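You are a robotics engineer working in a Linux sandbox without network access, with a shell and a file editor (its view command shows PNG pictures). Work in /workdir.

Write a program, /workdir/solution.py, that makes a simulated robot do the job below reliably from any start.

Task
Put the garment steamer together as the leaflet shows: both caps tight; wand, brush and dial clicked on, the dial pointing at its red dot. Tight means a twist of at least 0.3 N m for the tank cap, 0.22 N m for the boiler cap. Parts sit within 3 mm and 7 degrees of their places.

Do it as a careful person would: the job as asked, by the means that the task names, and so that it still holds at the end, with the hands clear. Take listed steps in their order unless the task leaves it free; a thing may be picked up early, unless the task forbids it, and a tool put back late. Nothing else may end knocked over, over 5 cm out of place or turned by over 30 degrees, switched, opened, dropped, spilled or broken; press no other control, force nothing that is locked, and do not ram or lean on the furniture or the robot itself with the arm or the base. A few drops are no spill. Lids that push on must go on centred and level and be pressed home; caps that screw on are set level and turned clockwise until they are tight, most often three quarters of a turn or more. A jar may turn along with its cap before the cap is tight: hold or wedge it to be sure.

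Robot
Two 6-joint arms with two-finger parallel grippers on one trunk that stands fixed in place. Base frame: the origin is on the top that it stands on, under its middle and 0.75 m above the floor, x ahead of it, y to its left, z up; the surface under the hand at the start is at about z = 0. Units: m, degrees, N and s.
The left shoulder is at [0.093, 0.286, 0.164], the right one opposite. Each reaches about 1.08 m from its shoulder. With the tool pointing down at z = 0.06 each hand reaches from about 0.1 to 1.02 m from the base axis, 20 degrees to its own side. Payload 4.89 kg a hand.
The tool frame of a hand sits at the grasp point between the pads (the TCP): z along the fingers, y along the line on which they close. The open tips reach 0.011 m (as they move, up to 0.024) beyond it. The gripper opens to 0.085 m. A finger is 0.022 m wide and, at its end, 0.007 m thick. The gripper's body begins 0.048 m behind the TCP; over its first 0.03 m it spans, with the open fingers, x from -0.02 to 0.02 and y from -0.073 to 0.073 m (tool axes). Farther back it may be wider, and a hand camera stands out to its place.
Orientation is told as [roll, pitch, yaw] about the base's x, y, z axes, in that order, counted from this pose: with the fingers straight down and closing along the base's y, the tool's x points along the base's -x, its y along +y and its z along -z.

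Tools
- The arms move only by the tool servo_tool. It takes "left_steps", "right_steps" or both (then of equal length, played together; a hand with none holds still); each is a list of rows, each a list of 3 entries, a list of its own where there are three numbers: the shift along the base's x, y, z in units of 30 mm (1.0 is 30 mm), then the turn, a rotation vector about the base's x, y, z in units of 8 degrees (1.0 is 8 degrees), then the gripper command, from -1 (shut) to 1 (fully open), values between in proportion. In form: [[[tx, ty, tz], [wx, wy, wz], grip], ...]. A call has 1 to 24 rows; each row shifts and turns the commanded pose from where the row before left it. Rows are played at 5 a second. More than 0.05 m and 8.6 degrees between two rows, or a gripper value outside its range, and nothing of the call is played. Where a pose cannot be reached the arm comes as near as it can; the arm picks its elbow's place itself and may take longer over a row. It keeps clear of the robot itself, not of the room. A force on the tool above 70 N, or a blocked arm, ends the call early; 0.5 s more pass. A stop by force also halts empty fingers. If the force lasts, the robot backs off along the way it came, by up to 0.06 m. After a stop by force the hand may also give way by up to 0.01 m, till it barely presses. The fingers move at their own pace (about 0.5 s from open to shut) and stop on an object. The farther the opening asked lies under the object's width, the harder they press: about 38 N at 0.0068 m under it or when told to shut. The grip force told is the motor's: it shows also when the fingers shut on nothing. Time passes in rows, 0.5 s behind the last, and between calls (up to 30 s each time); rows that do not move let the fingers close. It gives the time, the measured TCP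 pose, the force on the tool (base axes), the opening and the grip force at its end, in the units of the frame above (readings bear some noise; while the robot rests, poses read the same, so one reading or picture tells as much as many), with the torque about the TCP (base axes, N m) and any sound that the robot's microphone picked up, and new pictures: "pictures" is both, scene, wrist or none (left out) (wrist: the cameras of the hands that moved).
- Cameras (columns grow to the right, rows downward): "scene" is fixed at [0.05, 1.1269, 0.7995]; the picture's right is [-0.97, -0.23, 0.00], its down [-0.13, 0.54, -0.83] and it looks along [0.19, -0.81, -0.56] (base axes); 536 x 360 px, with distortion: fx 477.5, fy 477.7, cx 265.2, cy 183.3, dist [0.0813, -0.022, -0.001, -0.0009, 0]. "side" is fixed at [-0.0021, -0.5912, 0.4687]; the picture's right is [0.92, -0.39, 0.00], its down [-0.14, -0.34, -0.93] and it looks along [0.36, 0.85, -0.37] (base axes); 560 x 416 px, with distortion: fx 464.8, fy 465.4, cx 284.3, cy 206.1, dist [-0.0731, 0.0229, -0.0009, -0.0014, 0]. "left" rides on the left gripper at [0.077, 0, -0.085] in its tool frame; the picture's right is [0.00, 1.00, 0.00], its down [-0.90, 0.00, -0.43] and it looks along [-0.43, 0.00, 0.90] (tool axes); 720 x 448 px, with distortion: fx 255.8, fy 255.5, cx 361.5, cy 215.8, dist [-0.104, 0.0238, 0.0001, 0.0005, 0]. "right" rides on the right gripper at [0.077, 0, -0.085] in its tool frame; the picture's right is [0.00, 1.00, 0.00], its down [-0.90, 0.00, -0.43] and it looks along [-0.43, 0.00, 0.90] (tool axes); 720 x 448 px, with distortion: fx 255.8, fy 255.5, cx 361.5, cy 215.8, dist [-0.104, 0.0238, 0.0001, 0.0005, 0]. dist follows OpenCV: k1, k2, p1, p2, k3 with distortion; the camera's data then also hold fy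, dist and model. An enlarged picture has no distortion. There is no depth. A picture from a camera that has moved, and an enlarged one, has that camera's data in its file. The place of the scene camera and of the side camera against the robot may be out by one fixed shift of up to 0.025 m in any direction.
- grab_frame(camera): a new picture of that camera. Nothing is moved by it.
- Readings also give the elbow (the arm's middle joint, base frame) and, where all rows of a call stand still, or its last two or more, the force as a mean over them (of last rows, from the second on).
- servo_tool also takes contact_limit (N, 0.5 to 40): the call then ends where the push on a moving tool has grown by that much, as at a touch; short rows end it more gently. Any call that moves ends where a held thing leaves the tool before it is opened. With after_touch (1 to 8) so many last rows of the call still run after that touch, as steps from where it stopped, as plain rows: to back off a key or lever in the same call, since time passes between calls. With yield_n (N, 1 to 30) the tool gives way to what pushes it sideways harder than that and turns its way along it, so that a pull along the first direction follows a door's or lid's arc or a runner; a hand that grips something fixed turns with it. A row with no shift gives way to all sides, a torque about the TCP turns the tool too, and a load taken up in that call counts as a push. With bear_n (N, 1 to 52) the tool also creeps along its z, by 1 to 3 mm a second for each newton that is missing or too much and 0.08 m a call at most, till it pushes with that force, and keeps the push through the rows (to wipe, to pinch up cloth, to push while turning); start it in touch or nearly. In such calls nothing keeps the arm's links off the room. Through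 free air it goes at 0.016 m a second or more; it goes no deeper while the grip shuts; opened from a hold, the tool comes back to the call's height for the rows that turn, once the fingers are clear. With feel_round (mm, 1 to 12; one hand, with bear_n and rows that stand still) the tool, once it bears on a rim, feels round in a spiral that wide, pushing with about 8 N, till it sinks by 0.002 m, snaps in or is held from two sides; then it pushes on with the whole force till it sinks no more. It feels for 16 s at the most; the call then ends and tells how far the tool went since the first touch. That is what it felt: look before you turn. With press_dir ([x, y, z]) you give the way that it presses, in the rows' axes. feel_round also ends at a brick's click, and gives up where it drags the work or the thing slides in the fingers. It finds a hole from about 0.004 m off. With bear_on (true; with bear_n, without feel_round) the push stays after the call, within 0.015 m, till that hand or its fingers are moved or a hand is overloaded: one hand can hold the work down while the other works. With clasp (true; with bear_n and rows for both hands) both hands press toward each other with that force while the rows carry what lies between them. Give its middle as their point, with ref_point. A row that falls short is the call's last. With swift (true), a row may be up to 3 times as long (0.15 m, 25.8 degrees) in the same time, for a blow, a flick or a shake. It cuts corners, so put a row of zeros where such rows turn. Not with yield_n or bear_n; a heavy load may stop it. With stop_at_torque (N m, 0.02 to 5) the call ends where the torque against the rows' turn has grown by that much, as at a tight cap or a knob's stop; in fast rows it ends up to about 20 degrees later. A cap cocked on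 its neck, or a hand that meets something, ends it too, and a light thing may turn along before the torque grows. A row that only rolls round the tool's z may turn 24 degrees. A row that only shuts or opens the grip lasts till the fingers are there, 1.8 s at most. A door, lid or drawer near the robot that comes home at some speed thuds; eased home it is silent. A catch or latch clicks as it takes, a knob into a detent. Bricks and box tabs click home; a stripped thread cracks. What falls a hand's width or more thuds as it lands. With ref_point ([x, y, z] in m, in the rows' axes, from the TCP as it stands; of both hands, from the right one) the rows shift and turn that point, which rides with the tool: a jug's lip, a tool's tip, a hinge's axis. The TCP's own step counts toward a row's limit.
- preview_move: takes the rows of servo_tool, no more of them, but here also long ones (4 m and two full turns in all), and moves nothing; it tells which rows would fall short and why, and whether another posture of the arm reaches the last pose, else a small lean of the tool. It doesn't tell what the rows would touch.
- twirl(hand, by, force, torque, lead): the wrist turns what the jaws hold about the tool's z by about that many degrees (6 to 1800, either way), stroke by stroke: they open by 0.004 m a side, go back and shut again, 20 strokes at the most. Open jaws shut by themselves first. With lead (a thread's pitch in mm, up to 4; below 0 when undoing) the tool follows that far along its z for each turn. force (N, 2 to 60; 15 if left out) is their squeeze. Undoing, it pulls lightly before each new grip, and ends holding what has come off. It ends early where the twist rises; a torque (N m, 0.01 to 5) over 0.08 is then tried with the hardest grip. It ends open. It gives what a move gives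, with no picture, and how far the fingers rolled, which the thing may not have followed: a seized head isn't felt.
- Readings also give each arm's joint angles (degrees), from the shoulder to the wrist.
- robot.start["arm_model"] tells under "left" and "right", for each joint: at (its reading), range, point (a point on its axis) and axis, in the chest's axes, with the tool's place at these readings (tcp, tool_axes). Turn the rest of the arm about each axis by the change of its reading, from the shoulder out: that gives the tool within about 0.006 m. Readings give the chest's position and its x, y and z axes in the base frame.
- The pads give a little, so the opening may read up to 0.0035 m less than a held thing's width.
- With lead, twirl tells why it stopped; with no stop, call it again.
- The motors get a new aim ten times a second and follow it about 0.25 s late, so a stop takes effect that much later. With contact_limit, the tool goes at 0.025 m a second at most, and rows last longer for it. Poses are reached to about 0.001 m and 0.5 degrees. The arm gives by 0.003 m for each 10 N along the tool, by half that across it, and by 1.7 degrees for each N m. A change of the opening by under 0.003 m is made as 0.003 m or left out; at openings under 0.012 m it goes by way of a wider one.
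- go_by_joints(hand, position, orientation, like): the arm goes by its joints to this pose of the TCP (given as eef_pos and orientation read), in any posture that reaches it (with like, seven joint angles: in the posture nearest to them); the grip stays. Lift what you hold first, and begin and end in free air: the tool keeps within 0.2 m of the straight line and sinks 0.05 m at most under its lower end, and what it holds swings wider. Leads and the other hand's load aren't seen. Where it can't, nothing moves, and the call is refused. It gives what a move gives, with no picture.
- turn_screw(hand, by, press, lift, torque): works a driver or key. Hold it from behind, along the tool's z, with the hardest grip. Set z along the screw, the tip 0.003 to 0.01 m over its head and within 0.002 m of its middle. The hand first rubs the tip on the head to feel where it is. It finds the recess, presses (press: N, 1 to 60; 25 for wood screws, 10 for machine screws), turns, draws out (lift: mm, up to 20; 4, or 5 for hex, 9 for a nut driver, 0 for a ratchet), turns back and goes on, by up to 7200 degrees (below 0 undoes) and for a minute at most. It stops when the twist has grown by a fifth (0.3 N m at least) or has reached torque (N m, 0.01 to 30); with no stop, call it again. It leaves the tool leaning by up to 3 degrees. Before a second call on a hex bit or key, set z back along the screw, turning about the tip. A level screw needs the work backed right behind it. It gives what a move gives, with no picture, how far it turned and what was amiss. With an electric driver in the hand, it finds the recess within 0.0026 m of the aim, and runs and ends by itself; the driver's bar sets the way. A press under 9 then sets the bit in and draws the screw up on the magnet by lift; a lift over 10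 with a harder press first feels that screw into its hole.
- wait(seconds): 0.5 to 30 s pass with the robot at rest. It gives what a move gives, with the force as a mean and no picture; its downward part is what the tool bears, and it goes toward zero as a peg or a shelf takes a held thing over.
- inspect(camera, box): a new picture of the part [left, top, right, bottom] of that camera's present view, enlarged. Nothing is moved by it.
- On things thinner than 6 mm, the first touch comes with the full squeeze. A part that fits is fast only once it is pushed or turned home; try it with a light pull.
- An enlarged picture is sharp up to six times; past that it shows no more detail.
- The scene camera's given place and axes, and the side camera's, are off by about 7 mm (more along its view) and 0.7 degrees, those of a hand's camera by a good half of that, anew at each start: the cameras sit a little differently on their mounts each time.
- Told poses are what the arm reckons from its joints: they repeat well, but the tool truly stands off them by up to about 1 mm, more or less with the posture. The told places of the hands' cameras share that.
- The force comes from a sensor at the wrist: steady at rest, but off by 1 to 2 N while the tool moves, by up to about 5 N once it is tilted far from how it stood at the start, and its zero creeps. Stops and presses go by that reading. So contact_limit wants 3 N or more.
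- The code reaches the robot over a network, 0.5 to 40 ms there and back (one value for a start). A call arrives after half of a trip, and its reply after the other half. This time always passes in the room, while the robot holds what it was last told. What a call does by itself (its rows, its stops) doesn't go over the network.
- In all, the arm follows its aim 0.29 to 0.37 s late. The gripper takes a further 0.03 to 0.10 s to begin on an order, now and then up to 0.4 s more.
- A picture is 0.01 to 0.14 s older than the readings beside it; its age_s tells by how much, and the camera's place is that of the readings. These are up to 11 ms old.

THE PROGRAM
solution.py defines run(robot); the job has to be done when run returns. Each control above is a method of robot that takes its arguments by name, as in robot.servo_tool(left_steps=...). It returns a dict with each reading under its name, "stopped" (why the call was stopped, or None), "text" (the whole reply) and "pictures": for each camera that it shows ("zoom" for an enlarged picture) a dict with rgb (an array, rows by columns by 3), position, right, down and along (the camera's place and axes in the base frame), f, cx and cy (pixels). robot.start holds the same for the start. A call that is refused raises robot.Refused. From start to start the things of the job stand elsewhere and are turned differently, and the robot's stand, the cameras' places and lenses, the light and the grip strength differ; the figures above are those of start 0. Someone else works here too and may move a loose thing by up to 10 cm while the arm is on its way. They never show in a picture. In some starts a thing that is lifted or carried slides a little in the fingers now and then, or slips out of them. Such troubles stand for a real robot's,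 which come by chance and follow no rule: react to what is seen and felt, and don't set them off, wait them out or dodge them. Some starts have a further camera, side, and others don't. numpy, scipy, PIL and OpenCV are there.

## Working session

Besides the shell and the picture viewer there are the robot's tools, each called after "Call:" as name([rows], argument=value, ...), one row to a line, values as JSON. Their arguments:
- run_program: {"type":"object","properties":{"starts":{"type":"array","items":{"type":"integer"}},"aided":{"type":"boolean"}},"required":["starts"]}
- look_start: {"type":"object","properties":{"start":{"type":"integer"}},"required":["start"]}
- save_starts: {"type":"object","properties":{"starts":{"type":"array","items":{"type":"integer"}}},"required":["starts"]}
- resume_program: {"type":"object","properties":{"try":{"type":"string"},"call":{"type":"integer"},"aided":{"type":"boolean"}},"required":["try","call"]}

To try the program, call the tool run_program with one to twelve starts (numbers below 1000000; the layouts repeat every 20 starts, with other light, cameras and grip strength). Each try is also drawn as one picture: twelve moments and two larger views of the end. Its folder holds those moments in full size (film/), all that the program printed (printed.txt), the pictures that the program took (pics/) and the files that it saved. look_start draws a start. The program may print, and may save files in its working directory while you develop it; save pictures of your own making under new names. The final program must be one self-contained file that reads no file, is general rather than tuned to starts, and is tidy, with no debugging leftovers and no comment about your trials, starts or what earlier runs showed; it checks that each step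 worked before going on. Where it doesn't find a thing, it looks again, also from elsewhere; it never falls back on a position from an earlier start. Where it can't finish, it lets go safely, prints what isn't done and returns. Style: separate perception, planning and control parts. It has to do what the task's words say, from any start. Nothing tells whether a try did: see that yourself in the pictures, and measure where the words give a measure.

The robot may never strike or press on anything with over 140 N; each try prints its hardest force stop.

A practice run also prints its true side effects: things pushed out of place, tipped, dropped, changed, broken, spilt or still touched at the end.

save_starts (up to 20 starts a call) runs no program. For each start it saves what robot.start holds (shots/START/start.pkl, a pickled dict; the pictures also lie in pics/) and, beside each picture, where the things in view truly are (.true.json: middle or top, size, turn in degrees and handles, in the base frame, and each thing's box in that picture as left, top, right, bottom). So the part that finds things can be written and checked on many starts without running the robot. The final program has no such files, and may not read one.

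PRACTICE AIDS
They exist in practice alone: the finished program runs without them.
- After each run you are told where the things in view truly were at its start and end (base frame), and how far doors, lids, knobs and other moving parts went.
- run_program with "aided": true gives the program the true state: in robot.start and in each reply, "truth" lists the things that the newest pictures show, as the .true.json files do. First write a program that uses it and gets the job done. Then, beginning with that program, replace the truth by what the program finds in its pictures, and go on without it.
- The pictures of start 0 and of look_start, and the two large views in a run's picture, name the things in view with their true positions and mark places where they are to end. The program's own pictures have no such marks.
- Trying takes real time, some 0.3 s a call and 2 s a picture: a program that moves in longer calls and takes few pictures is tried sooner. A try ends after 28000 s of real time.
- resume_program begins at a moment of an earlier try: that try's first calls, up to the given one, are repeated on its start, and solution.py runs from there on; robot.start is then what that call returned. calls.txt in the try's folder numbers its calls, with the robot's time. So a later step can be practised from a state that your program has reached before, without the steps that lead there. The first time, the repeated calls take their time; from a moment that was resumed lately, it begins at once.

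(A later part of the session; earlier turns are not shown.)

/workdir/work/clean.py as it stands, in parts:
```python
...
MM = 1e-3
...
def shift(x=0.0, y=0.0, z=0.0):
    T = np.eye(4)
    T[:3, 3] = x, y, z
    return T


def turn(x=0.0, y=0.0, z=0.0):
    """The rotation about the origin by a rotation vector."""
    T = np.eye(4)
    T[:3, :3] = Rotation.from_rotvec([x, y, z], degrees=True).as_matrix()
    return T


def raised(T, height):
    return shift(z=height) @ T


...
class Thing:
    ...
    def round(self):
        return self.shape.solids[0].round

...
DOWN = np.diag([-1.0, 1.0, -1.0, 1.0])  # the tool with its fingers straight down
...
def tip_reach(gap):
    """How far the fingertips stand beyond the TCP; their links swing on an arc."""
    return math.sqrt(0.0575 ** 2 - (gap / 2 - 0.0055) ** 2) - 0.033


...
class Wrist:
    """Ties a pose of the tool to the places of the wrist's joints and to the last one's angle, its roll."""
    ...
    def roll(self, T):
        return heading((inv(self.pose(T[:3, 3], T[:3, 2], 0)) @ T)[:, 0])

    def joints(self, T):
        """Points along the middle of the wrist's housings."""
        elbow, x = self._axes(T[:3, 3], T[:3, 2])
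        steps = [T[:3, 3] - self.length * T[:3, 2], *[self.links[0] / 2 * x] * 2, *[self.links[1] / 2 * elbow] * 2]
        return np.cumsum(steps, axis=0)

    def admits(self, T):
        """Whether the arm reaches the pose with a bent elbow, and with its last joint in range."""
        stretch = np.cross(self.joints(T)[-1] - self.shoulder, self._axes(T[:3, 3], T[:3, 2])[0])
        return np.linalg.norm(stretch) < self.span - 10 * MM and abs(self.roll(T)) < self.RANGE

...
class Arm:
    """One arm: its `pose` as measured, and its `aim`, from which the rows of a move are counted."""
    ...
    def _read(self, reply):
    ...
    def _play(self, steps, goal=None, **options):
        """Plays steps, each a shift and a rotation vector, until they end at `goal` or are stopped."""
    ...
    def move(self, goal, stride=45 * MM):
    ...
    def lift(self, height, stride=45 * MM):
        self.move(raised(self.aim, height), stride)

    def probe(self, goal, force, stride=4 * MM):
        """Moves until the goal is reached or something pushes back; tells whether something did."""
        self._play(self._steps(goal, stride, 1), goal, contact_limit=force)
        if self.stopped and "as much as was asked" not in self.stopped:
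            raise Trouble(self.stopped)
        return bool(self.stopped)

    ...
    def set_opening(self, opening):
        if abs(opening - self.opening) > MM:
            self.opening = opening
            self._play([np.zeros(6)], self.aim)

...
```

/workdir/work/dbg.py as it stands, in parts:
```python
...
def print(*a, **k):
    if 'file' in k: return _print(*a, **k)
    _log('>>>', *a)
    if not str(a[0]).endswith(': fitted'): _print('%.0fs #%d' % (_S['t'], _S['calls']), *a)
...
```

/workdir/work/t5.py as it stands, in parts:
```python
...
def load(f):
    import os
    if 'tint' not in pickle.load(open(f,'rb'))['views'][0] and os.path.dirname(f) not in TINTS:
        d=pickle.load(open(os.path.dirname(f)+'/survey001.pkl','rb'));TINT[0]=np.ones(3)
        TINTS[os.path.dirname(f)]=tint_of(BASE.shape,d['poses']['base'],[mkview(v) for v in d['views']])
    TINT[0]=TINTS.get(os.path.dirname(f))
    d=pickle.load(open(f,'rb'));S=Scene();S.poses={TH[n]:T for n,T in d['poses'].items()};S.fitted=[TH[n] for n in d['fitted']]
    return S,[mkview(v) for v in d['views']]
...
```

Call:
run_program(starts=[167,168,169,170,171,172,173,174,175,176,177,178])

```text
start 167: the program ran to its end; ended at 569 s after 298 calls; force stops 0; side effects: none; picture: runs/066_start167/film.png
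truly, at the start (base frame, m): steamer base middle [0.223, 0.058, 0.036], turned -177.0 degrees; limescale trap middle [0.245, 0.278, 0.032], turned -90.0 degrees; seal ring middle [0.223, -0.127, 0.008], turned -91.0 degrees; water tank middle [0.415, 0.25, 0.045], turned -90.0 degrees; filter cartridge middle [0.33, 0.276, 0.039], turned -90.0 degrees; boiler cap middle [0.295, -0.127, 0.022], turned -91.0 degrees; steam dial middle [0.211, 0.232, 0.012], turned -140.0 degrees; tank cap middle [0.285, 0.23, 0.02], turned -90.0 degrees; steam wand middle [0.431, -0.129, 0.072], turned -91.0 degrees; fabric brush middle [0.363, -0.128, 0.013], turned -91.0 degrees; front flap middle [0.575, 0.473, 0.379], turned to 0.0 degrees (shut 0.0, open 90.0); front flap middle [0.57, 0.483, 0.295], turned to 0.0 degrees (shut 0.0, open 90.0); front flap middle [0.569, 0.456, 0.462], turned to 0.0 degrees (shut 0.0, open 90.0); steamer leaflet middle [0.69, 0.058, 0.3], turned -90.0 degrees; dust flap middle [0.73, -0.053, 0.132], turned to 0.0 degrees (shut 0.0, open 60.0); front flap middle [0.572, 0.487, 0.211], turned to 0.0 degrees (shut 0.0, open 90.0)
truly, at the end (base frame, m): steamer base middle [0.222, 0.056, 0.036], turned 178.0 degrees; limescale trap middle [0.207, 0.036, 0.06], turned -100.0 degrees; seal ring middle [0.208, 0.035, 0.054], turned -88.0 degrees; water tank middle [0.282, 0.054, 0.091], turned 179.0 degrees; filter cartridge middle [0.281, 0.055, 0.112], turned -81.0 degrees; boiler cap middle [0.207, 0.035, 0.075], turned 121.0 degrees; steam dial middle [0.178, 0.088, 0.059], turned 177.0 degrees; tank cap middle [0.282, 0.054, 0.137], turned -145.0 degrees; steam wand middle [0.147, 0.037, 0.118], turned 178.0 degrees; fabric brush middle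 [0.147, 0.041, 0.18], turned 178.0 degrees; wand tray middle [0.331, -0.128, 0.011], turned -91.0 degrees; tank tray middle [0.325, 0.25, 0.012], turned -90.0 degrees
truly, parts that move: front flap turns from 0 (shut) to 90 (open) degrees: 0 at the start, 0 to 0 on the way, 0 at the end; front flap turns from 0 (shut) to 90 (open) degrees: 0 at the start, 0 to 0 on the way, 0 at the end; front flap turns from 0 (shut) to 90 (open) degrees: 0 at the start, 0 to 0 on the way, 0 at the end; dust flap turns from 0 (shut) to 60 (open) degrees: 0 at the start, 0 to 0 on the way, 0 at the end; front flap turns from 0 (shut) to 90 (open) degrees: 0 at the start, 0 to 0 on the way, 0 at the end; front flap turns from 0 (shut) to 90 (open) degrees: 0 at the start, 0 to 0 on the way, 0 at the end; mailer box lid turns from 0 (shut) to 112 (open) degrees: -0 at the start, -0 to -0 on the way, -0 at the end; front flap turns from 0 (shut) to 90 (open) degrees: 0 at the start, 0 to 0 on the way, 0 at the end
118s #74 seal ring: stopped in row 7 (right hand): the held thing left the tool; the commanded pose is now the measured one
569s #298 The steamer is put together.

start 168: the program ran to its end; ended at 518 s after 267 calls; force stops 0; side effects: none; picture: runs/066_start168/film.png
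truly, at the start (base frame, m): steamer base middle [0.316, 0.089, 0.036], turned 47.0 degrees; limescale trap middle [0.245, 0.328, 0.032], turned -90.0 degrees; seal ring middle [0.22, -0.104, 0.008], turned -68.0 degrees; water tank middle [0.415, 0.3, 0.045], turned -90.0 degrees; filter cartridge middle [0.33, 0.326, 0.039], turned -90.0 degrees; boiler cap middle [0.293, -0.09, 0.022], turned -90.0 degrees; steam dial middle [0.211, 0.282, 0.012], turned -140.0 degrees; tank cap middle [0.285, 0.28, 0.02], turned -90.0 degrees; steam wand middle [0.429, -0.092, 0.072], turned -90.0 degrees; fabric brush middle [0.36, -0.091, 0.013], turned -90.0 degrees; steamer leaflet middle [0.69, 0.108, 0.3], turned -90.0 degrees; front flap middle [0.575, 0.523, 0.379], turned to 0.0 degrees (shut 0.0, open 90.0); front flap middle [0.57, 0.533, 0.295], turned to 0.0 degrees (shut 0.0, open 90.0); front flap middle [0.569, 0.506, 0.462], turned to 0.0 degrees (shut 0.0, open 90.0); dust flap middle [0.73, -0.003, 0.132], turned to 0.0 degrees (shut 0.0, open 60.0); front flap middle [0.572, 0.537, 0.211], turned to 0.0 degrees (shut 0.0, open 90.0)
truly, at the end (base frame, m): steamer base middle [0.316, 0.089, 0.036], turned 44.0 degrees; limescale trap middle [0.31, 0.115, 0.06], turned -105.0 degrees; seal ring middle [0.311, 0.114, 0.054], turned -62.0 degrees; water tank middle [0.274, 0.047, 0.091], turned 45.0 degrees; filter cartridge middle [0.274, 0.046, 0.112], turned -105.0 degrees; boiler cap middle [0.311, 0.115, 0.075], turned 149.0 degrees; steam dial middle [0.369, 0.099, 0.059], turned 45.0 degrees; tank cap middle [0.274, 0.047, 0.137], turned -52.0 degrees; steam wand middle [0.354, 0.156, 0.118], turned 45.0 degrees; fabric brush middle [0.357,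 0.153, 0.18], turned 45.0 degrees; front flap middle [0.579, 0.165, 0.127], turned to 0.0 degrees (shut 0.0, open 90.0); tank tray middle [0.325, 0.3, 0.012], turned -90.0 degrees; front flap middle [0.573, 0.166, 0.043], turned to 0.0 degrees (shut 0.0, open 90.0); steamer leaflet middle [0.69, 0.108, 0.3], turned -90.0 degrees; wand tray middle [0.329, -0.091, 0.011], turned -90.0 degrees; mailer box lid middle [0.728, 0.164, 0.166], turned to -0.0 degrees (shut 0.0, open 112.0)
truly, parts that move: front flap turns from 0 (shut) to 90 (open) degrees: 0 at the start, 0 to 0 on the way, 0 at the end; front flap turns from 0 (shut) to 90 (open) degrees: 0 at the start, 0 to 0 on the way, 0 at the end; front flap turns from 0 (shut) to 90 (open) degrees: 0 at the start, 0 to 0 on the way, 0 at the end; dust flap turns from 0 (shut) to 60 (open) degrees: 0 at the start, 0 to 0 on the way, 0 at the end; front flap turns from 0 (shut) to 90 (open) degrees: 0 at the start, 0 to 0 on the way, 0 at the end; front flap turns from 0 (shut) to 90 (open) degrees: 0 at the start, 0 to 0 on the way, 0 at the end; front flap turns from 0 (shut) to 90 (open) degrees: 0 at the start, 0 to 0 on the way, 0 at the end; front flap turns from 0 (shut) to 90 (open) degrees: 0 at the start, 0 to 0 on the way, 0 at the end
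518s #267 The steamer is put together.

start 169: the program ran to its end; ended at 507 s after 271 calls; force stops 0; side effects: none; picture: runs/066_start169/film.png
truly, at the start (base frame, m): steamer base middle [0.309, 0.113, 0.036], turned 19.0 degrees; limescale trap middle [0.245, 0.328, 0.032], turned -90.0 degrees; seal ring middle [0.224, -0.091, 0.008], turned -91.0 degrees; water tank middle [0.415, 0.3, 0.045], turned -90.0 degrees; filter cartridge middle [0.33, 0.326, 0.039], turned -90.0 degrees; boiler cap middle [0.301, -0.109, 0.022], turned 5.0 degrees; steam dial middle [0.211, 0.282, 0.012], turned -140.0 degrees; tank cap middle [0.285, 0.28, 0.02], turned -90.0 degrees; steam wand middle [0.432, -0.095, 0.072], turned -91.0 degrees; fabric brush middle [0.364, -0.094, 0.013], turned -91.0 degrees; steamer leaflet middle [0.69, 0.108, 0.3], turned -90.0 degrees; front flap middle [0.57, 0.533, 0.295], turned to 0.0 degrees (shut 0.0, open 90.0); dust flap middle [0.73, -0.003, 0.132], turned to 0.0 degrees (shut 0.0, open 60.0); front flap middle [0.575, 0.523, 0.379], turned to 0.0 degrees (shut 0.0, open 90.0); front flap middle [0.572, 0.537, 0.211], turned to 0.0 degrees (shut 0.0, open 90.0); front flap middle [0.569, 0.506, 0.462], turned to 0.0 degrees (shut 0.0, open 90.0)
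truly, at the end (base frame, m): steamer base middle [0.31, 0.11, 0.036], turned 11.0 degrees; limescale trap middle [0.319, 0.134, 0.06], turned -109.0 degrees; seal ring middle [0.319, 0.134, 0.054], turned -89.0 degrees; water tank middle [0.251, 0.098, 0.091], turned 12.0 degrees; filter cartridge middle [0.25, 0.098, 0.112], turned -97.0 degrees; boiler cap middle [0.319, 0.134, 0.075], turned 177.0 degrees; steam dial middle [0.359, 0.089, 0.059], turned 11.0 degrees; tank cap middle [0.251, 0.098, 0.137], turned 38.0 degrees; steam wand middle [0.378, 0.145, 0.118], turned 12.0 degrees; fabric brush middle [0.379, 0.141, 0.18], turned 11.0 degrees; front flap middle [0.579, 0.165, 0.127], turned to 0.0 degrees (shut 0.0, open 90.0); front flap middle [0.573, 0.166, 0.043], turned to 0.0 degrees (shut 0.0, open 90.0); steamer leaflet middle [0.69, 0.108, 0.3], turned -90.0 degrees; tank tray middle [0.325, 0.3, 0.012], turned -90.0 degrees; wand tray middle [0.332, -0.093, 0.011], turned -91.0 degrees; mailer box lid middle [0.728, 0.164, 0.166], turned to -0.0 degrees (shut 0.0, open 112.0)
truly, parts that move: front flap turns from 0 (shut) to 90 (open) degrees: 0 at the start, 0 to 0 on the way, 0 at the end; dust flap turns from 0 (shut) to 60 (open) degrees: 0 at the start, 0 to 0 on the way, 0 at the end; front flap turns from 0 (shut) to 90 (open) degrees: 0 at the start, 0 to 0 on the way, 0 at the end; front flap turns from 0 (shut) to 90 (open) degrees: 0 at the start, 0 to 0 on the way, 0 at the end; front flap turns from 0 (shut) to 90 (open) degrees: 0 at the start, 0 to 0 on the way, 0 at the end; front flap turns from 0 (shut) to 90 (open) degrees: 0 at the start, 0 to 0 on the way, 0 at the end; front flap turns from 0 (shut) to 90 (open) degrees: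 0 at the start, 0 to 0 on the way, 0 at the end; front flap turns from 0 (shut) to 90 (open) degrees: 0 at the start, 0 to 0 on the way, 0 at the end
506s #271 The steamer is put together.

start 170: the program ran to its end; ended at 523 s after 271 calls; force stops 0; side effects: none; picture: runs/066_start170/film.png
truly, at the start (base frame, m): steamer base middle [0.317, 0.093, 0.036], turned -100.0 degrees; limescale trap middle [0.245, 0.328, 0.032], turned -90.0 degrees; seal ring middle [0.217, -0.1, 0.008], turned -90.0 degrees; water tank middle [0.415, 0.3, 0.045], turned -90.0 degrees; filter cartridge middle [0.33, 0.326, 0.039], turned -90.0 degrees; boiler cap middle [0.289, -0.1, 0.022], turned -90.0 degrees; steam dial middle [0.211, 0.282, 0.012], turned -140.0 degrees; tank cap middle [0.285, 0.28, 0.02], turned -90.0 degrees; steam wand middle [0.425, -0.1, 0.072], turned -90.0 degrees; fabric brush middle [0.357, -0.1, 0.013], turned -90.0 degrees; front flap middle [0.57, 0.533, 0.295], turned to 0.0 degrees (shut 0.0, open 90.0); front flap middle [0.572, 0.537, 0.211], turned to 0.0 degrees (shut 0.0, open 90.0); front flap middle [0.575, 0.523, 0.379], turned to 0.0 degrees (shut 0.0, open 90.0); front flap middle [0.569, 0.506, 0.462], turned to 0.0 degrees (shut 0.0, open 90.0); front flap middle [0.578, 0.54, 0.127], turned to 0.0 degrees (shut 0.0, open 90.0); mailer box middle [0.718, 0.533, 0.294], turned -90.0 degrees
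truly, at the end (base frame, m): steamer base middle [0.314, 0.092, 0.036], turned -103.0 degrees; limescale trap middle [0.332, 0.073, 0.06], turned -112.0 degrees; seal ring middle [0.332, 0.074, 0.054], turned -173.0 degrees; water tank middle [0.327, 0.15, 0.091], turned -102.0 degrees; filter cartridge middle [0.326, 0.15, 0.112], turned -104.0 degrees; boiler cap middle [0.332, 0.073, 0.075], turned 80.0 degrees; steam dial middle [0.275, 0.055, 0.059], turned -104.0 degrees; tank cap middle [0.327, 0.15, 0.137], turned 138.0 degrees; steam wand middle [0.319, 0.015, 0.118], turned -103.0 degrees; fabric brush middle [0.314, 0.016, 0.18], turned -102.0 degrees; wand tray middle [0.325, -0.1, 0.011], turned -90.0 degrees; front flap middle [0.579, 0.165, 0.127], turned to 0.0 degrees (shut 0.0, open 90.0); front flap middle [0.573, 0.166, 0.043], turned to 0.0 degrees (shut 0.0, open 90.0); steamer leaflet middle [0.69, 0.108, 0.3], turned -90.0 degrees; tank tray middle [0.325, 0.3, 0.012], turned -90.0 degrees; bagged grey top middle [0.279, -0.341, 0.033], turned -91.0 degrees
truly, parts that move: front flap turns from 0 (shut) to 90 (open) degrees: 0 at the start, 0 to 0 on the way, 0 at the end; front flap turns from 0 (shut) to 90 (open) degrees: 0 at the start, 0 to 0 on the way, 0 at the end; front flap turns from 0 (shut) to 90 (open) degrees: 0 at the start, 0 to 0 on the way, 0 at the end; front flap turns from 0 (shut) to 90 (open) degrees: 0 at the start, 0 to 0 on the way, 0 at the end; front flap turns from 0 (shut) to 90 (open) degrees: 0 at the start, 0 to 0 on the way, 0 at the end; front flap turns from 0 (shut) to 90 (open) degrees: 0 at the start, 0 to 0 on the way, 0 at the end; front flap turns from 0 (shut) to 90 (open) degrees: 0 at the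 start, 0 to 0 on the way, 0 at the end; front flap turns from 0 (shut) to 90 (open) degrees: 0 at the start, 0 to 0 on the way, 0 at the end
523s #271 The steamer is put together.

start 171: the program ran to its end; ended at 579 s after 287 calls; force stops 0; side effects: none; picture: runs/066_start171/film.png
truly, at the start (base frame, m): steamer base middle [0.206, 0.009, 0.036], turned 173.0 degrees; limescale trap middle [0.245, 0.228, 0.032], turned -90.0 degrees; seal ring middle [0.224, -0.187, 0.008], turned -90.0 degrees; water tank middle [0.415, 0.2, 0.045], turned -90.0 degrees; filter cartridge middle [0.33, 0.226, 0.039], turned -90.0 degrees; boiler cap middle [0.296, -0.188, 0.022], turned -90.0 degrees; steam dial middle [0.211, 0.182, 0.012], turned -140.0 degrees; tank cap middle [0.285, 0.18, 0.02], turned -90.0 degrees; steam wand middle [0.432, -0.188, 0.072], turned -90.0 degrees; fabric brush middle [0.364, -0.188, 0.013], turned -90.0 degrees; front flap middle [0.579, 0.065, 0.127], turned to 0.0 degrees (shut 0.0, open 90.0); front flap middle [0.57, 0.433, 0.295], turned to 0.0 degrees (shut 0.0, open 90.0); steamer leaflet middle [0.69, 0.008, 0.3], turned -90.0 degrees; front flap middle [0.575, 0.423, 0.379], turned to 0.0 degrees (shut 0.0, open 90.0); front flap middle [0.572, 0.437, 0.211], turned to 0.0 degrees (shut 0.0, open 90.0); dust flap middle [0.731, 0.232, 0.132], turned to 0.0 degrees (shut 0.0, open 60.0)
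truly, at the end (base frame, m): steamer base middle [0.203, 0.005, 0.036], turned 168.0 degrees; limescale trap middle [0.184, -0.014, 0.06], turned -106.0 degrees; seal ring middle [0.184, -0.013, 0.054], turned -93.0 degrees; water tank middle [0.261, -0.008, 0.091], turned 169.0 degrees; filter cartridge middle [0.261, -0.009, 0.112], turned -102.0 degrees; boiler cap middle [0.184, -0.014, 0.075], turned 97.0 degrees; steam dial middle [0.165, 0.044, 0.059], turned 167.0 degrees; tank cap middle [0.261, -0.008, 0.137], turned -145.0 degrees; steam wand middle [0.126, -0.001, 0.118], turned 168.0 degrees; fabric brush middle [0.127, 0.003, 0.18], turned 167.0 degrees; tank tray middle [0.325, 0.2, 0.012], turned -90.0 degrees; wand tray middle [0.332, -0.188, 0.011], turned -90.0 degrees
truly, parts that move: front flap turns from 0 (shut) to 90 (open) degrees: 0 at the start, 0 to 0 on the way, 0 at the end; front flap turns from 0 (shut) to 90 (open) degrees: 0 at the start, 0 to 0 on the way, 0 at the end; front flap turns from 0 (shut) to 90 (open) degrees: 0 at the start, 0 to 0 on the way, 0 at the end; front flap turns from 0 (shut) to 90 (open) degrees: 0 at the start, 0 to 0 on the way, 0 at the end; dust flap turns from 0 (shut) to 60 (open) degrees: 0 at the start, 0 to 0 on the way, 0 at the end; front flap turns from 0 (shut) to 90 (open) degrees: 0 at the start, 0 to 0 on the way, 0 at the end; front flap turns from 0 (shut) to 90 (open) degrees: 0 at the start, 0 to 0 on the way, 0 at the end; front flap turns from 0 (shut) to 90 (open) degrees: 0 at the start, 0 to 0 on the way, 0 at the end
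102s #59 seal ring: it does not lie as it seemed to
579s #287 The steamer is put together.

start 172: the program ran to its end; ended at 500 s after 267 calls; force stops 0; side effects: none; picture: runs/066_start172/film.png
truly, at the start (base frame, m): steamer base middle [0.271, 0.086, 0.036], turned -101.0 degrees; limescale trap middle [0.245, 0.328, 0.032], turned -90.0 degrees; seal ring middle [0.224, -0.112, 0.008], turned -47.0 degrees; water tank middle [0.415, 0.3, 0.045], turned -90.0 degrees; filter cartridge middle [0.33, 0.326, 0.039], turned -90.0 degrees; boiler cap middle [0.289, -0.1, 0.022], turned -90.0 degrees; steam dial middle [0.211, 0.282, 0.012], turned -140.0 degrees; tank cap middle [0.285, 0.28, 0.02], turned -90.0 degrees; steam wand middle [0.425, -0.1, 0.072], turned -90.0 degrees; fabric brush middle [0.357, -0.1, 0.013], turned -90.0 degrees; front flap middle [0.57, 0.533, 0.295], turned to 0.0 degrees (shut 0.0, open 90.0); front flap middle [0.575, 0.523, 0.379], turned to 0.0 degrees (shut 0.0, open 90.0); front flap middle [0.572, 0.537, 0.211], turned to 0.0 degrees (shut 0.0, open 90.0); front flap middle [0.569, 0.506, 0.462], turned to 0.0 degrees (shut 0.0, open 90.0); steamer leaflet middle [0.687, 0.106, 0.3], turned -91.0 degrees; dust flap middle [0.725, -0.006, 0.132], turned to 0.0 degrees (shut 0.0, open 60.0)
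truly, at the end (base frame, m): steamer base middle [0.264, 0.084, 0.036], turned -108.0 degrees; limescale trap middle [0.282, 0.065, 0.06], turned -107.0 degrees; seal ring middle [0.282, 0.064, 0.054], turned -45.0 degrees; water tank middle [0.283, 0.141, 0.091], turned -107.0 degrees; filter cartridge middle [0.284, 0.14, 0.112], turned -94.0 degrees; boiler cap middle [0.281, 0.064, 0.075], turned 83.0 degrees; steam dial middle [0.222, 0.051, 0.059], turned -109.0 degrees; tank cap middle [0.283, 0.141, 0.137], turned 129.0 degrees; steam wand middle [0.262, 0.007, 0.118], turned -109.0 degrees; fabric brush middle [0.258, 0.008, 0.18], turned -108.0 degrees; wand tray middle [0.325, -0.1, 0.011], turned -90.0 degrees; front flap middle [0.578, 0.165, 0.127], turned to 0.0 degrees (shut 0.0, open 90.0); tank tray middle [0.325, 0.3, 0.012], turned -90.0 degrees; front flap middle [0.571, 0.166, 0.043], turned to 0.0 degrees (shut 0.0, open 90.0); bagged grey top middle [0.279, -0.341, 0.033], turned -91.0 degrees; steamer leaflet middle [0.687, 0.106, 0.3], turned -91.0 degrees
truly, parts that move: front flap turns from 0 (shut) to 90 (open) degrees: 0 at the start, 0 to 0 on the way, 0 at the end; front flap turns from 0 (shut) to 90 (open) degrees: 0 at the start, 0 to 0 on the way, 0 at the end; front flap turns from 0 (shut) to 90 (open) degrees: 0 at the start, 0 to 0 on the way, 0 at the end; front flap turns from 0 (shut) to 90 (open) degrees: 0 at the start, 0 to 0 on the way, 0 at the end; dust flap turns from 0 (shut) to 60 (open) degrees: 0 at the start, 0 to 0 on the way, 0 at the end; front flap turns from 0 (shut) to 90 (open) degrees: 0 at the start, 0 to 0 on the way, 0 at the end; front flap turns from 0 (shut) to 90 (open) degrees: 0 at the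 start, 0 to 0 on the way, 0 at the end; front flap turns from 0 (shut) to 90 (open) degrees: 0 at the start, 0 to 0 on the way, 0 at the end
500s #267 The steamer is put together.

start 173: the program ran to its end; ended at 520 s after 269 calls; force stops 0; side effects: none; picture: runs/066_start173/film.png
truly, at the start (base frame, m): steamer base middle [0.195, 0.083, 0.036], turned 173.0 degrees; limescale trap middle [0.245, 0.328, 0.032], turned -90.0 degrees; seal ring middle [0.217, -0.067, 0.008], turned -87.0 degrees; water tank middle [0.415, 0.3, 0.045], turned -90.0 degrees; filter cartridge middle [0.33, 0.326, 0.039], turned -90.0 degrees; boiler cap middle [0.289, -0.062, 0.022], turned -87.0 degrees; steam dial middle [0.211, 0.282, 0.012], turned -140.0 degrees; tank cap middle [0.285, 0.28, 0.02], turned -90.0 degrees; steam wand middle [0.425, -0.054, 0.072], turned -87.0 degrees; fabric brush middle [0.356, -0.058, 0.013], turned -87.0 degrees; front flap middle [0.57, 0.533, 0.295], turned to 0.0 degrees (shut 0.0, open 90.0); front flap middle [0.572, 0.537, 0.211], turned to 0.0 degrees (shut 0.0, open 90.0); front flap middle [0.575, 0.523, 0.379], turned to 0.0 degrees (shut 0.0, open 90.0); front flap middle [0.578, 0.54, 0.127], turned to 0.0 degrees (shut 0.0, open 90.0); front flap middle [0.569, 0.506, 0.462], turned to 0.0 degrees (shut 0.0, open 90.0); mailer box middle [0.718, 0.533, 0.294], turned -90.0 degrees
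truly, at the end (base frame, m): steamer base middle [0.191, 0.087, 0.036], turned 170.0 degrees; limescale trap middle [0.173, 0.068, 0.06], turned -100.0 degrees; seal ring middle [0.173, 0.067, 0.054], turned -86.0 degrees; water tank middle [0.25, 0.076, 0.091], turned 171.0 degrees; filter cartridge middle [0.251, 0.076, 0.112], turned -89.0 degrees; boiler cap middle [0.173, 0.068, 0.075], turned 66.0 degrees; steam dial middle [0.152, 0.124, 0.059], turned 170.0 degrees; tank cap middle [0.25, 0.076, 0.137], turned -131.0 degrees; steam wand middle [0.114, 0.078, 0.118], turned 170.0 degrees; fabric brush middle [0.115, 0.083, 0.18], turned 170.0 degrees; wand tray middle [0.325, -0.06, 0.011], turned -87.0 degrees; tank tray middle [0.325, 0.3, 0.012], turned -90.0 degrees
truly, parts that move: front flap turns from 0 (shut) to 90 (open) degrees: 0 at the start, 0 to 0 on the way, 0 at the end; front flap turns from 0 (shut) to 90 (open) degrees: 0 at the start, 0 to 0 on the way, 0 at the end; front flap turns from 0 (shut) to 90 (open) degrees: 0 at the start, 0 to 0 on the way, 0 at the end; front flap turns from 0 (shut) to 90 (open) degrees: 0 at the start, 0 to 0 on the way, 0 at the end; front flap turns from 0 (shut) to 90 (open) degrees: 0 at the start, 0 to 0 on the way, 0 at the end; front flap turns from 0 (shut) to 90 (open) degrees: 0 at the start, 0 to 0 on the way, 0 at the end; front flap turns from 0 (shut) to 90 (open) degrees: 0 at the start, 0 to 0 on the way, 0 at the end; mailer box lid turns from 0 (shut) to 112 (open) degrees: -0 at the start, -0 to -0 on the way, -0 at the end
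520s #269 The steamer is put together.

start 174: the program ran to its end; ended at 506 s after 268 calls; force stops 0; side effects: none; picture: runs/066_start174/film.png
truly, at the start (base frame, m): steamer base middle [0.259, 0.1, 0.036], turned 74.0 degrees; limescale trap middle [0.245, 0.328, 0.032], turned -90.0 degrees; seal ring middle [0.227, -0.09, 0.008], turned -89.0 degrees; water tank middle [0.415, 0.3, 0.045], turned -90.0 degrees; filter cartridge middle [0.33, 0.326, 0.039], turned -90.0 degrees; boiler cap middle [0.299, -0.089, 0.022], turned -89.0 degrees; steam dial middle [0.211, 0.282, 0.012], turned -140.0 degrees; tank cap middle [0.285, 0.28, 0.02], turned -90.0 degrees; steam wand middle [0.435, -0.087, 0.072], turned -89.0 degrees; fabric brush middle [0.366, -0.088, 0.013], turned -89.0 degrees; front flap middle [0.575, 0.523, 0.379], turned to 0.0 degrees (shut 0.0, open 90.0); front flap middle [0.569, 0.506, 0.462], turned to 0.0 degrees (shut 0.0, open 90.0); front flap middle [0.57, 0.533, 0.295], turned to 0.0 degrees (shut 0.0, open 90.0); front flap middle [0.569, 0.498, 0.546], turned to 0.0 degrees (shut 0.0, open 90.0); front flap middle [0.572, 0.537, 0.211], turned to 0.0 degrees (shut 0.0, open 90.0); steamer leaflet middle [0.69, 0.108, 0.3], turned -90.0 degrees
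truly, at the end (base frame, m): steamer base middle [0.259, 0.1, 0.036], turned 73.0 degrees; limescale trap middle [0.242, 0.12, 0.06], turned -97.0 degrees; seal ring middle [0.242, 0.119, 0.054], turned -37.0 degrees; water tank middle [0.241, 0.042, 0.091], turned 74.0 degrees; filter cartridge middle [0.241, 0.043, 0.112], turned -96.0 degrees; boiler cap middle [0.242, 0.12, 0.075], turned -27.0 degrees; steam dial middle [0.301, 0.134, 0.059], turned 73.0 degrees; tank cap middle [0.241, 0.042, 0.137], turned -54.0 degrees; steam wand middle [0.259, 0.177, 0.118], turned 72.0 degrees; fabric brush middle [0.264, 0.176, 0.18], turned 73.0 degrees; tank tray middle [0.325, 0.3, 0.012], turned -90.0 degrees; front flap middle [0.579, 0.165, 0.127], turned to 0.0 degrees (shut 0.0, open 90.0); front flap middle [0.573, 0.166, 0.043], turned to 0.0 degrees (shut 0.0, open 90.0); wand tray middle [0.335, -0.088, 0.011], turned -89.0 degrees; steamer leaflet middle [0.69, 0.108, 0.3], turned -90.0 degrees; bagged navy top middle [0.317, 0.527, 0.032], turned -88.0 degrees
truly, parts that move: front flap turns from 0 (shut) to 90 (open) degrees: 0 at the start, 0 to 0 on the way, 0 at the end; front flap turns from 0 (shut) to 90 (open) degrees: 0 at the start, 0 to 0 on the way, 0 at the end; front flap turns from 0 (shut) to 90 (open) degrees: 0 at the start, 0 to 0 on the way, 0 at the end; front flap turns from 0 (shut) to 90 (open) degrees: 0 at the start, 0 to 0 on the way, 0 at the end; front flap turns from 0 (shut) to 90 (open) degrees: 0 at the start, 0 to 0 on the way, 0 at the end; front flap turns from 0 (shut) to 90 (open) degrees: 0 at the start, 0 to 0 on the way, 0 at the end; front flap turns from 0 (shut) to 90 (open) degrees: 0 at the start, 0 to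 0 on the way, 0 at the end; mailer box lid turns from 0 (shut) to 112 (open) degrees: -0 at the start, -0 to -0 on the way, -0 at the end
506s #268 The steamer is put together.

start 175: the program ran to its end; ended at 500 s after 265 calls; force stops 0; side effects: none; picture: runs/066_start175/film.png
truly, at the start (base frame, m): steamer base middle [0.273, 0.082, 0.036], turned -167.0 degrees; limescale trap middle [0.245, 0.328, 0.032], turned -90.0 degrees; seal ring middle [0.221, -0.087, 0.008], turned -89.0 degrees; water tank middle [0.415, 0.3, 0.045], turned -90.0 degrees; filter cartridge middle [0.33, 0.326, 0.039], turned -90.0 degrees; boiler cap middle [0.288, -0.098, 0.022], turned 6.0 degrees; steam dial middle [0.211, 0.282, 0.012], turned -140.0 degrees; tank cap middle [0.285, 0.28, 0.02], turned -90.0 degrees; steam wand middle [0.429, -0.082, 0.072], turned -89.0 degrees; fabric brush middle [0.361, -0.084, 0.013], turned -89.0 degrees; front flap middle [0.57, 0.533, 0.295], turned to 0.0 degrees (shut 0.0, open 90.0); front flap middle [0.572, 0.537, 0.211], turned to 0.0 degrees (shut 0.0, open 90.0); front flap middle [0.575, 0.523, 0.379], turned to 0.0 degrees (shut 0.0, open 90.0); front flap middle [0.579, 0.165, 0.127], turned to 0.0 degrees (shut 0.0, open 90.0); front flap middle [0.578, 0.54, 0.127], turned to 0.0 degrees (shut 0.0, open 90.0); tank tray middle [0.325, 0.3, 0.012], turned -90.0 degrees
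truly, at the end (base frame, m): steamer base middle [0.273, 0.08, 0.036], turned -171.0 degrees; limescale trap middle [0.263, 0.057, 0.06], turned -110.0 degrees; seal ring middle [0.263, 0.056, 0.054], turned -89.0 degrees; water tank middle [0.332, 0.09, 0.091], turned -170.0 degrees; filter cartridge middle [0.332, 0.09, 0.112], turned -98.0 degrees; boiler cap middle [0.263, 0.056, 0.075], turned 24.0 degrees; steam dial middle [0.223, 0.102, 0.059], turned -171.0 degrees; tank cap middle [0.332, 0.09, 0.137], turned -147.0 degrees; steam wand middle [0.203, 0.046, 0.118], turned -171.0 degrees; fabric brush middle [0.203, 0.051, 0.18], turned -171.0 degrees; wand tray middle [0.329, -0.085, 0.011], turned -89.0 degrees; tank tray middle [0.325, 0.3, 0.012], turned -90.0 degrees; front flap middle [0.579, 0.165, 0.127], turned to 0.0 degrees (shut 0.0, open 90.0)
truly, parts that move: front flap turns from 0 (shut) to 90 (open) degrees: 0 at the start, 0 to 0 on the way, 0 at the end; front flap turns from 0 (shut) to 90 (open) degrees: 0 at the start, 0 to 0 on the way, 0 at the end; front flap turns from 0 (shut) to 90 (open) degrees: 0 at the start, 0 to 0 on the way, 0 at the end; front flap turns from 0 (shut) to 90 (open) degrees: 0 at the start, 0 to 0 on the way, 0 at the end; front flap turns from 0 (shut) to 90 (open) degrees: 0 at the start, 0 to 0 on the way, 0 at the end; front flap turns from 0 (shut) to 90 (open) degrees: 0 at the start, 0 to 0 on the way, 0 at the end; mailer box lid turns from 0 (shut) to 112 (open) degrees: -0 at the start, -0 to -0 on the way, -0 at the end; front flap turns from 0 (shut) to 90 (open) degrees: 0 at the start, 0 to 0 on the way, 0 at the end
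500s #265 The steamer is put together.

start 176: the program ran to its end; ended at 514 s after 267 calls; force stops 0; side effects: none; picture: runs/066_start176/film.png
truly, at the start (base frame, m): steamer base middle [0.234, 0.106, 0.036], turned -76.0 degrees; limescale trap middle [0.245, 0.328, 0.032], turned -90.0 degrees; seal ring middle [0.217, -0.1, 0.008], turned -90.0 degrees; water tank middle [0.415, 0.3, 0.045], turned -90.0 degrees; filter cartridge middle [0.33, 0.326, 0.039], turned -90.0 degrees; boiler cap middle [0.289, -0.1, 0.022], turned -90.0 degrees; steam dial middle [0.211, 0.282, 0.012], turned -140.0 degrees; tank cap middle [0.285, 0.28, 0.02], turned -90.0 degrees; steam wand middle [0.425, -0.1, 0.072], turned -90.0 degrees; fabric brush middle [0.357, -0.1, 0.013], turned -90.0 degrees; front flap middle [0.575, 0.523, 0.379], turned to 0.0 degrees (shut 0.0, open 90.0); front flap middle [0.57, 0.533, 0.295], turned to 0.0 degrees (shut 0.0, open 90.0); front flap middle [0.569, 0.506, 0.462], turned to 0.0 degrees (shut 0.0, open 90.0); steamer leaflet middle [0.682, 0.108, 0.3], turned -90.0 degrees; front flap middle [0.572, 0.537, 0.211], turned to 0.0 degrees (shut 0.0, open 90.0); dust flap middle [0.722, -0.003, 0.132], turned to 0.0 degrees (shut 0.0, open 60.0)
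truly, at the end (base frame, m): steamer base middle [0.233, 0.105, 0.036], turned -78.0 degrees; limescale trap middle [0.258, 0.096, 0.06], turned -107.0 degrees; seal ring middle [0.258, 0.095, 0.054], turned -148.0 degrees; water tank middle [0.22, 0.163, 0.091], turned -77.0 degrees; filter cartridge middle [0.221, 0.164, 0.112], turned -89.0 degrees; boiler cap middle [0.258, 0.096, 0.075], turned -56.0 degrees; steam dial middle [0.214, 0.055, 0.059], turned -78.0 degrees; tank cap middle [0.22, 0.163, 0.137], turned -131.0 degrees; steam wand middle [0.271, 0.037, 0.118], turned -78.0 degrees; fabric brush middle [0.266, 0.036, 0.18], turned -78.0 degrees; wand tray middle [0.325, -0.1, 0.011], turned -90.0 degrees; front flap middle [0.572, 0.164, 0.127], turned to 0.0 degrees (shut 0.0, open 90.0); tank tray middle [0.325, 0.3, 0.012], turned -90.0 degrees; front flap middle [0.565, 0.166, 0.043], turned to 0.0 degrees (shut 0.0, open 90.0); steamer leaflet middle [0.682, 0.108, 0.3], turned -90.0 degrees
truly, parts that move: front flap turns from 0 (shut) to 90 (open) degrees: 0 at the start, 0 to 0 on the way, 0 at the end; front flap turns from 0 (shut) to 90 (open) degrees: 0 at the start, 0 to 0 on the way, 0 at the end; front flap turns from 0 (shut) to 90 (open) degrees: 0 at the start, 0 to 0 on the way, 0 at the end; front flap turns from 0 (shut) to 90 (open) degrees: 0 at the start, 0 to 0 on the way, 0 at the end; dust flap turns from 0 (shut) to 60 (open) degrees: 0 at the start, 0 to 0 on the way, 0 at the end; front flap turns from 0 (shut) to 90 (open) degrees: 0 at the start, 0 to 0 on the way, 0 at the end; mailer box lid turns from 0 (shut) to 112 (open) degrees: -0 at the start, -0 to -0 on the way, -0 at the end; front flap turns from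 0 (shut) to 90 (open) degrees: 0 at the start, 0 to 0 on the way, 0 at the end
514s #267 The steamer is put together.

start 177: the program ran to its end; ended at 505 s after 264 calls; force stops 0; side effects: none; picture: runs/066_start177/film.png
truly, at the start (base frame, m): steamer base middle [0.263, 0.032, 0.036], turned 173.0 degrees; limescale trap middle [0.245, 0.278, 0.032], turned -90.0 degrees; seal ring middle [0.224, -0.135, 0.008], turned -90.0 degrees; water tank middle [0.415, 0.25, 0.045], turned -90.0 degrees; filter cartridge middle [0.33, 0.276, 0.039], turned -90.0 degrees; boiler cap middle [0.296, -0.135, 0.022], turned -90.0 degrees; steam dial middle [0.211, 0.232, 0.012], turned -140.0 degrees; tank cap middle [0.285, 0.23, 0.02], turned -90.0 degrees; steam wand middle [0.432, -0.134, 0.072], turned -90.0 degrees; fabric brush middle [0.364, -0.135, 0.013], turned -90.0 degrees; front flap middle [0.57, 0.483, 0.295], turned to 0.0 degrees (shut 0.0, open 90.0); steamer leaflet middle [0.681, 0.056, 0.3], turned -90.0 degrees; front flap middle [0.572, 0.487, 0.211], turned to 0.0 degrees (shut 0.0, open 90.0); front flap middle [0.575, 0.473, 0.379], turned to 0.0 degrees (shut 0.0, open 90.0); front flap middle [0.569, 0.456, 0.462], turned to 0.0 degrees (shut 0.0, open 90.0); front flap middle [0.578, 0.49, 0.127], turned to 0.0 degrees (shut 0.0, open 90.0)
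truly, at the end (base frame, m): steamer base middle [0.261, 0.029, 0.036], turned 169.0 degrees; limescale trap middle [0.244, 0.011, 0.06], turned -111.0 degrees; seal ring middle [0.243, 0.01, 0.054], turned -81.0 degrees; water tank middle [0.32, 0.018, 0.091], turned 170.0 degrees; filter cartridge middle [0.321, 0.019, 0.112], turned -99.0 degrees; boiler cap middle [0.243, 0.011, 0.075], turned -49.0 degrees; steam dial middle [0.223, 0.068, 0.059], turned 168.0 degrees; tank cap middle [0.32, 0.018, 0.137], turned -144.0 degrees; steam wand middle [0.184, 0.022, 0.118], turned 169.0 degrees; fabric brush middle [0.185, 0.027, 0.18], turned 169.0 degrees; wand tray middle [0.332, -0.135, 0.011], turned -90.0 degrees; tank tray middle [0.325, 0.25, 0.012], turned -90.0 degrees; front flap middle [0.57, 0.112, 0.127], turned to 0.0 degrees (shut 0.0, open 90.0)
truly, parts that move: front flap turns from 0 (shut) to 90 (open) degrees: 0 at the start, 0 to 0 on the way, 0 at the end; front flap turns from 0 (shut) to 90 (open) degrees: 0 at the start, 0 to 0 on the way, 0 at the end; front flap turns from 0 (shut) to 90 (open) degrees: 0 at the start, 0 to 0 on the way, 0 at the end; front flap turns from 0 (shut) to 90 (open) degrees: 0 at the start, 0 to 0 on the way, 0 at the end; front flap turns from 0 (shut) to 90 (open) degrees: 0 at the start, 0 to 0 on the way, 0 at the end; front flap turns from 0 (shut) to 90 (open) degrees: 0 at the start, 0 to 0 on the way, 0 at the end; front flap turns from 0 (shut) to 90 (open) degrees: 0 at the start, 0 to 0 on the way, 0 at the end; front flap turns from 0 (shut) to 90 (open) degrees: 0 at the start, 0 to 0 on the way, 0 at the end
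505s #264 The steamer is put together.

start 178: the program ran to its end; ended at 213 s after 154 calls; force stops 0; side effects: none; picture: runs/066_start178/film.png
truly, at the start (base frame, m): steamer base middle [0.311, 0.165, 0.036], turned -172.0 degrees; limescale trap middle [0.245, 0.328, 0.032], turned -90.0 degrees; seal ring middle [0.279, -0.052, 0.009], turned -30.0 degrees; water tank middle [0.415, 0.3, 0.045], turned -90.0 degrees; filter cartridge middle [0.33, 0.326, 0.039], turned -90.0 degrees; boiler cap middle [0.288, -0.12, 0.022], turned 0.0 degrees; steam dial middle [0.211, 0.282, 0.012], turned -140.0 degrees; tank cap middle [0.285, 0.28, 0.02], turned -90.0 degrees; steam wand middle [0.425, -0.1, 0.072], turned -90.0 degrees; fabric brush middle [0.357, -0.1, 0.013], turned -90.0 degrees; steamer leaflet middle [0.69, 0.108, 0.3], turned -90.0 degrees; front flap middle [0.575, 0.523, 0.379], turned to 0.0 degrees (shut 0.0, open 90.0); front flap middle [0.57, 0.533, 0.295], turned to 0.0 degrees (shut 0.0, open 90.0); front flap middle [0.569, 0.506, 0.462], turned to 0.0 degrees (shut 0.0, open 90.0); dust flap middle [0.73, -0.003, 0.132], turned to 0.0 degrees (shut 0.0, open 60.0); front flap middle [0.572, 0.537, 0.211], turned to 0.0 degrees (shut 0.0, open 90.0)
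truly, at the end (base frame, m): steamer base middle [0.311, 0.165, 0.036], turned -172.0 degrees; limescale trap middle [0.301, 0.141, 0.06], turned -105.0 degrees; seal ring middle [0.276, -0.056, 0.009], turned -29.0 degrees; water tank middle [0.415, 0.3, 0.045], turned -90.0 degrees; filter cartridge middle [0.33, 0.326, 0.039], turned -90.0 degrees; boiler cap middle [0.289, -0.128, 0.022], turned 1.0 degrees; steam dial middle [0.211, 0.282, 0.012], turned -140.0 degrees; tank cap middle [0.285, 0.28, 0.02], turned -90.0 degrees; steam wand middle [0.423, -0.103, 0.072], turned -89.0 degrees; fabric brush middle [0.356, -0.105, 0.013], turned -91.0 degrees; wand tray middle [0.323, -0.104, 0.011], turned -89.0 degrees; bagged black top middle [0.307, -0.334, 0.014], turned -92.0 degrees; bagged grey top middle [0.279, -0.341, 0.033], turned -91.0 degrees; bagged light blue top middle [0.279, -0.372, 0.048], turned -88.0 degrees; bagged rainbow top middle [0.335, -0.412, 0.065], turned -93.0 degrees; front flap middle [0.579, 0.165, 0.127], turned to 0.0 degrees (shut 0.0, open 90.0)
truly, parts that move: front flap turns from 0 (shut) to 90 (open) degrees: 0 at the start, 0 to 0 on the way, 0 at the end; front flap turns from 0 (shut) to 90 (open) degrees: 0 at the start, 0 to 0 on the way, 0 at the end; front flap turns from 0 (shut) to 90 (open) degrees: 0 at the start, 0 to 0 on the way, 0 at the end; dust flap turns from 0 (shut) to 60 (open) degrees: 0 at the start, 0 to 0 on the way, 0 at the end; front flap turns from 0 (shut) to 90 (open) degrees: 0 at the start, 0 to 0 on the way, 0 at the end; front flap turns from 0 (shut) to 90 (open) degrees: 0 at the start, 0 to 0 on the way, 0 at the end; front flap turns from 0 (shut) to 90 (open) degrees: 0 at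 the start, 0 to 0 on the way, 0 at the end; front flap turns from 0 (shut) to 90 (open) degrees: 0 at the start, 0 to 0 on the way, 0 at the end
111s #67 seal ring: it is stuck fast where it lies
132s #84 seal ring: it is stuck fast where it lies
150s #101 seal ring: it is stuck fast where it lies
171s #118 seal ring: it is stuck fast where it lies
190s #135 seal ring: it is stuck fast where it lies
210s #152 seal ring: it is stuck fast where it lies
212s #153 Stopped: gave up on the seal ring
213s #154 Not done: seal ring, boiler cap, dial, water tank, filter, tank cap, wand, brush
```

```bash
cd /workdir/work; cp -r src src_v14; cat > e14.py <<'EOF'

def _pose_left(lift):
    along=turn(x=-40)@turn(z=180)@DOWN
    return shift(.345,-.0500,.0105+.0045+lift)@along@shift(z=-tip_reach(0))
def run(robot):
    last={}
    class R:
        start=robot.start;Refused=robot.Refused
        def __getattr__(s,n):
            def f(**k):
                r=getattr(robot,n)(**k);last['r']=r;return r
            return f
    right,left=Arm(R(),'right'),Arm(R(),'left')
    def say(t):
        r=last['r'];print(t,'R',np.round(np.array(r['right_eef_pos'])*1e3,1),round(r['right_finger_gap']*1e3,1),r['right_gripper_force'],r['right_ft_force'],r['right_wrist_torque'],'L',np.round(np.array(r['left_eef_pos'])*1e3,1),r['left_ft_force'],(r['stopped'] or '')[:60])
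    def pic(): robot.inspect(camera='right',box=[240,150,480,330])
    cx,cy=.2785,-.0515
    goal=shift(cx,cy,.0045)@DOWN@shift(z=-tip_reach(.042))
    right.set_opening(52*MM);right.move(raised(goal,.2));right.move(raised(goal,.02));pic()
    right.probe(goal,5,3*MM);say('down')
    left.set_opening(0);left.move(shift(.42,.15,.25)@turn(z=-90)@DOWN)
    left.move(shift(0,.06,0)@_pose_left(.15));left.move(_pose_left(.02));say('left above')
    left.probe(_pose_left(-.008),5,2*MM);say('left touch')
    left._play([np.zeros(6)]*8,bear_n=45,bear_on=True,press_dir=[0,0,-1]);say('bear');pic()
    right.set_opening(44*MM);right.set_opening(0);say('shut');pic()
    for i in range(9):
        right._play([np.r_[0,0,1.5*MM,0,0,0],np.zeros(6),np.zeros(6),np.zeros(6)]);say('up%d'%i)
        if i%2: pic()
        if right.stopped or right.gap<30*MM: break
        if i in(4,6,8): robot.wait(seconds=4);right._play([np.zeros(6)]);say('wait')
    pic();right.set_opening(52*MM);right.lift(.03);pic()
    left._read(last['r']);left.lift(.04);say('end')
EOF
cat clean.py e14.py > /tmp/x.py; cat > /tmp/chk.py <<'EOF'
exec(open('/tmp/x.py').read())
import pickle
st=pickle.load(open('/workdir/shots/18/start.pkl','rb'));W=Wrist(st,'left');WR=Wrist(st,'right')
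for T in (shift(.42,.15,.25)@turn(z=-90)@DOWN,shift(0,.06,0)@_pose_left(.15),_pose_left(0)):
    print(round(W.roll(T)),W.admits(T),(W.joints(T)*1e3).round().tolist())
print((WR.joints(shift(.2785,-.0515,.028)@DOWN)*1e3).round().tolist())
EOF
python3 /tmp/chk.py
```

```text
70 True [[420.0, 150.0, 492.0], [373.0, 167.0, 492.0], [326.0, 183.0, 492.0], [347.0, 243.0, 492.0], [368.0, 303.0, 492.0]]
156 True [[345.0, 181.0, 369.0], [299.0, 197.0, 356.0], [254.0, 212.0, 343.0], [274.0, 272.0, 343.0], [295.0, 333.0, 343.0]]
146 True [[345.0, 121.0, 219.0], [304.0, 143.0, 201.0], [262.0, 164.0, 183.0], [291.0, 221.0, 183.0], [321.0, 277.0, 183.0]]
[[278.0, -52.0, 270.0], [241.0, -84.0, 270.0], [203.0, -117.0, 270.0], [245.0, -165.0, 270.0], [287.0, -213.0, 270.0]]
```

```bash
cd /workdir; cp /tmp/x.py solution.py; python3 -m py_compile solution.py; rm -rf __pycache__
```

```text
(no output)
```

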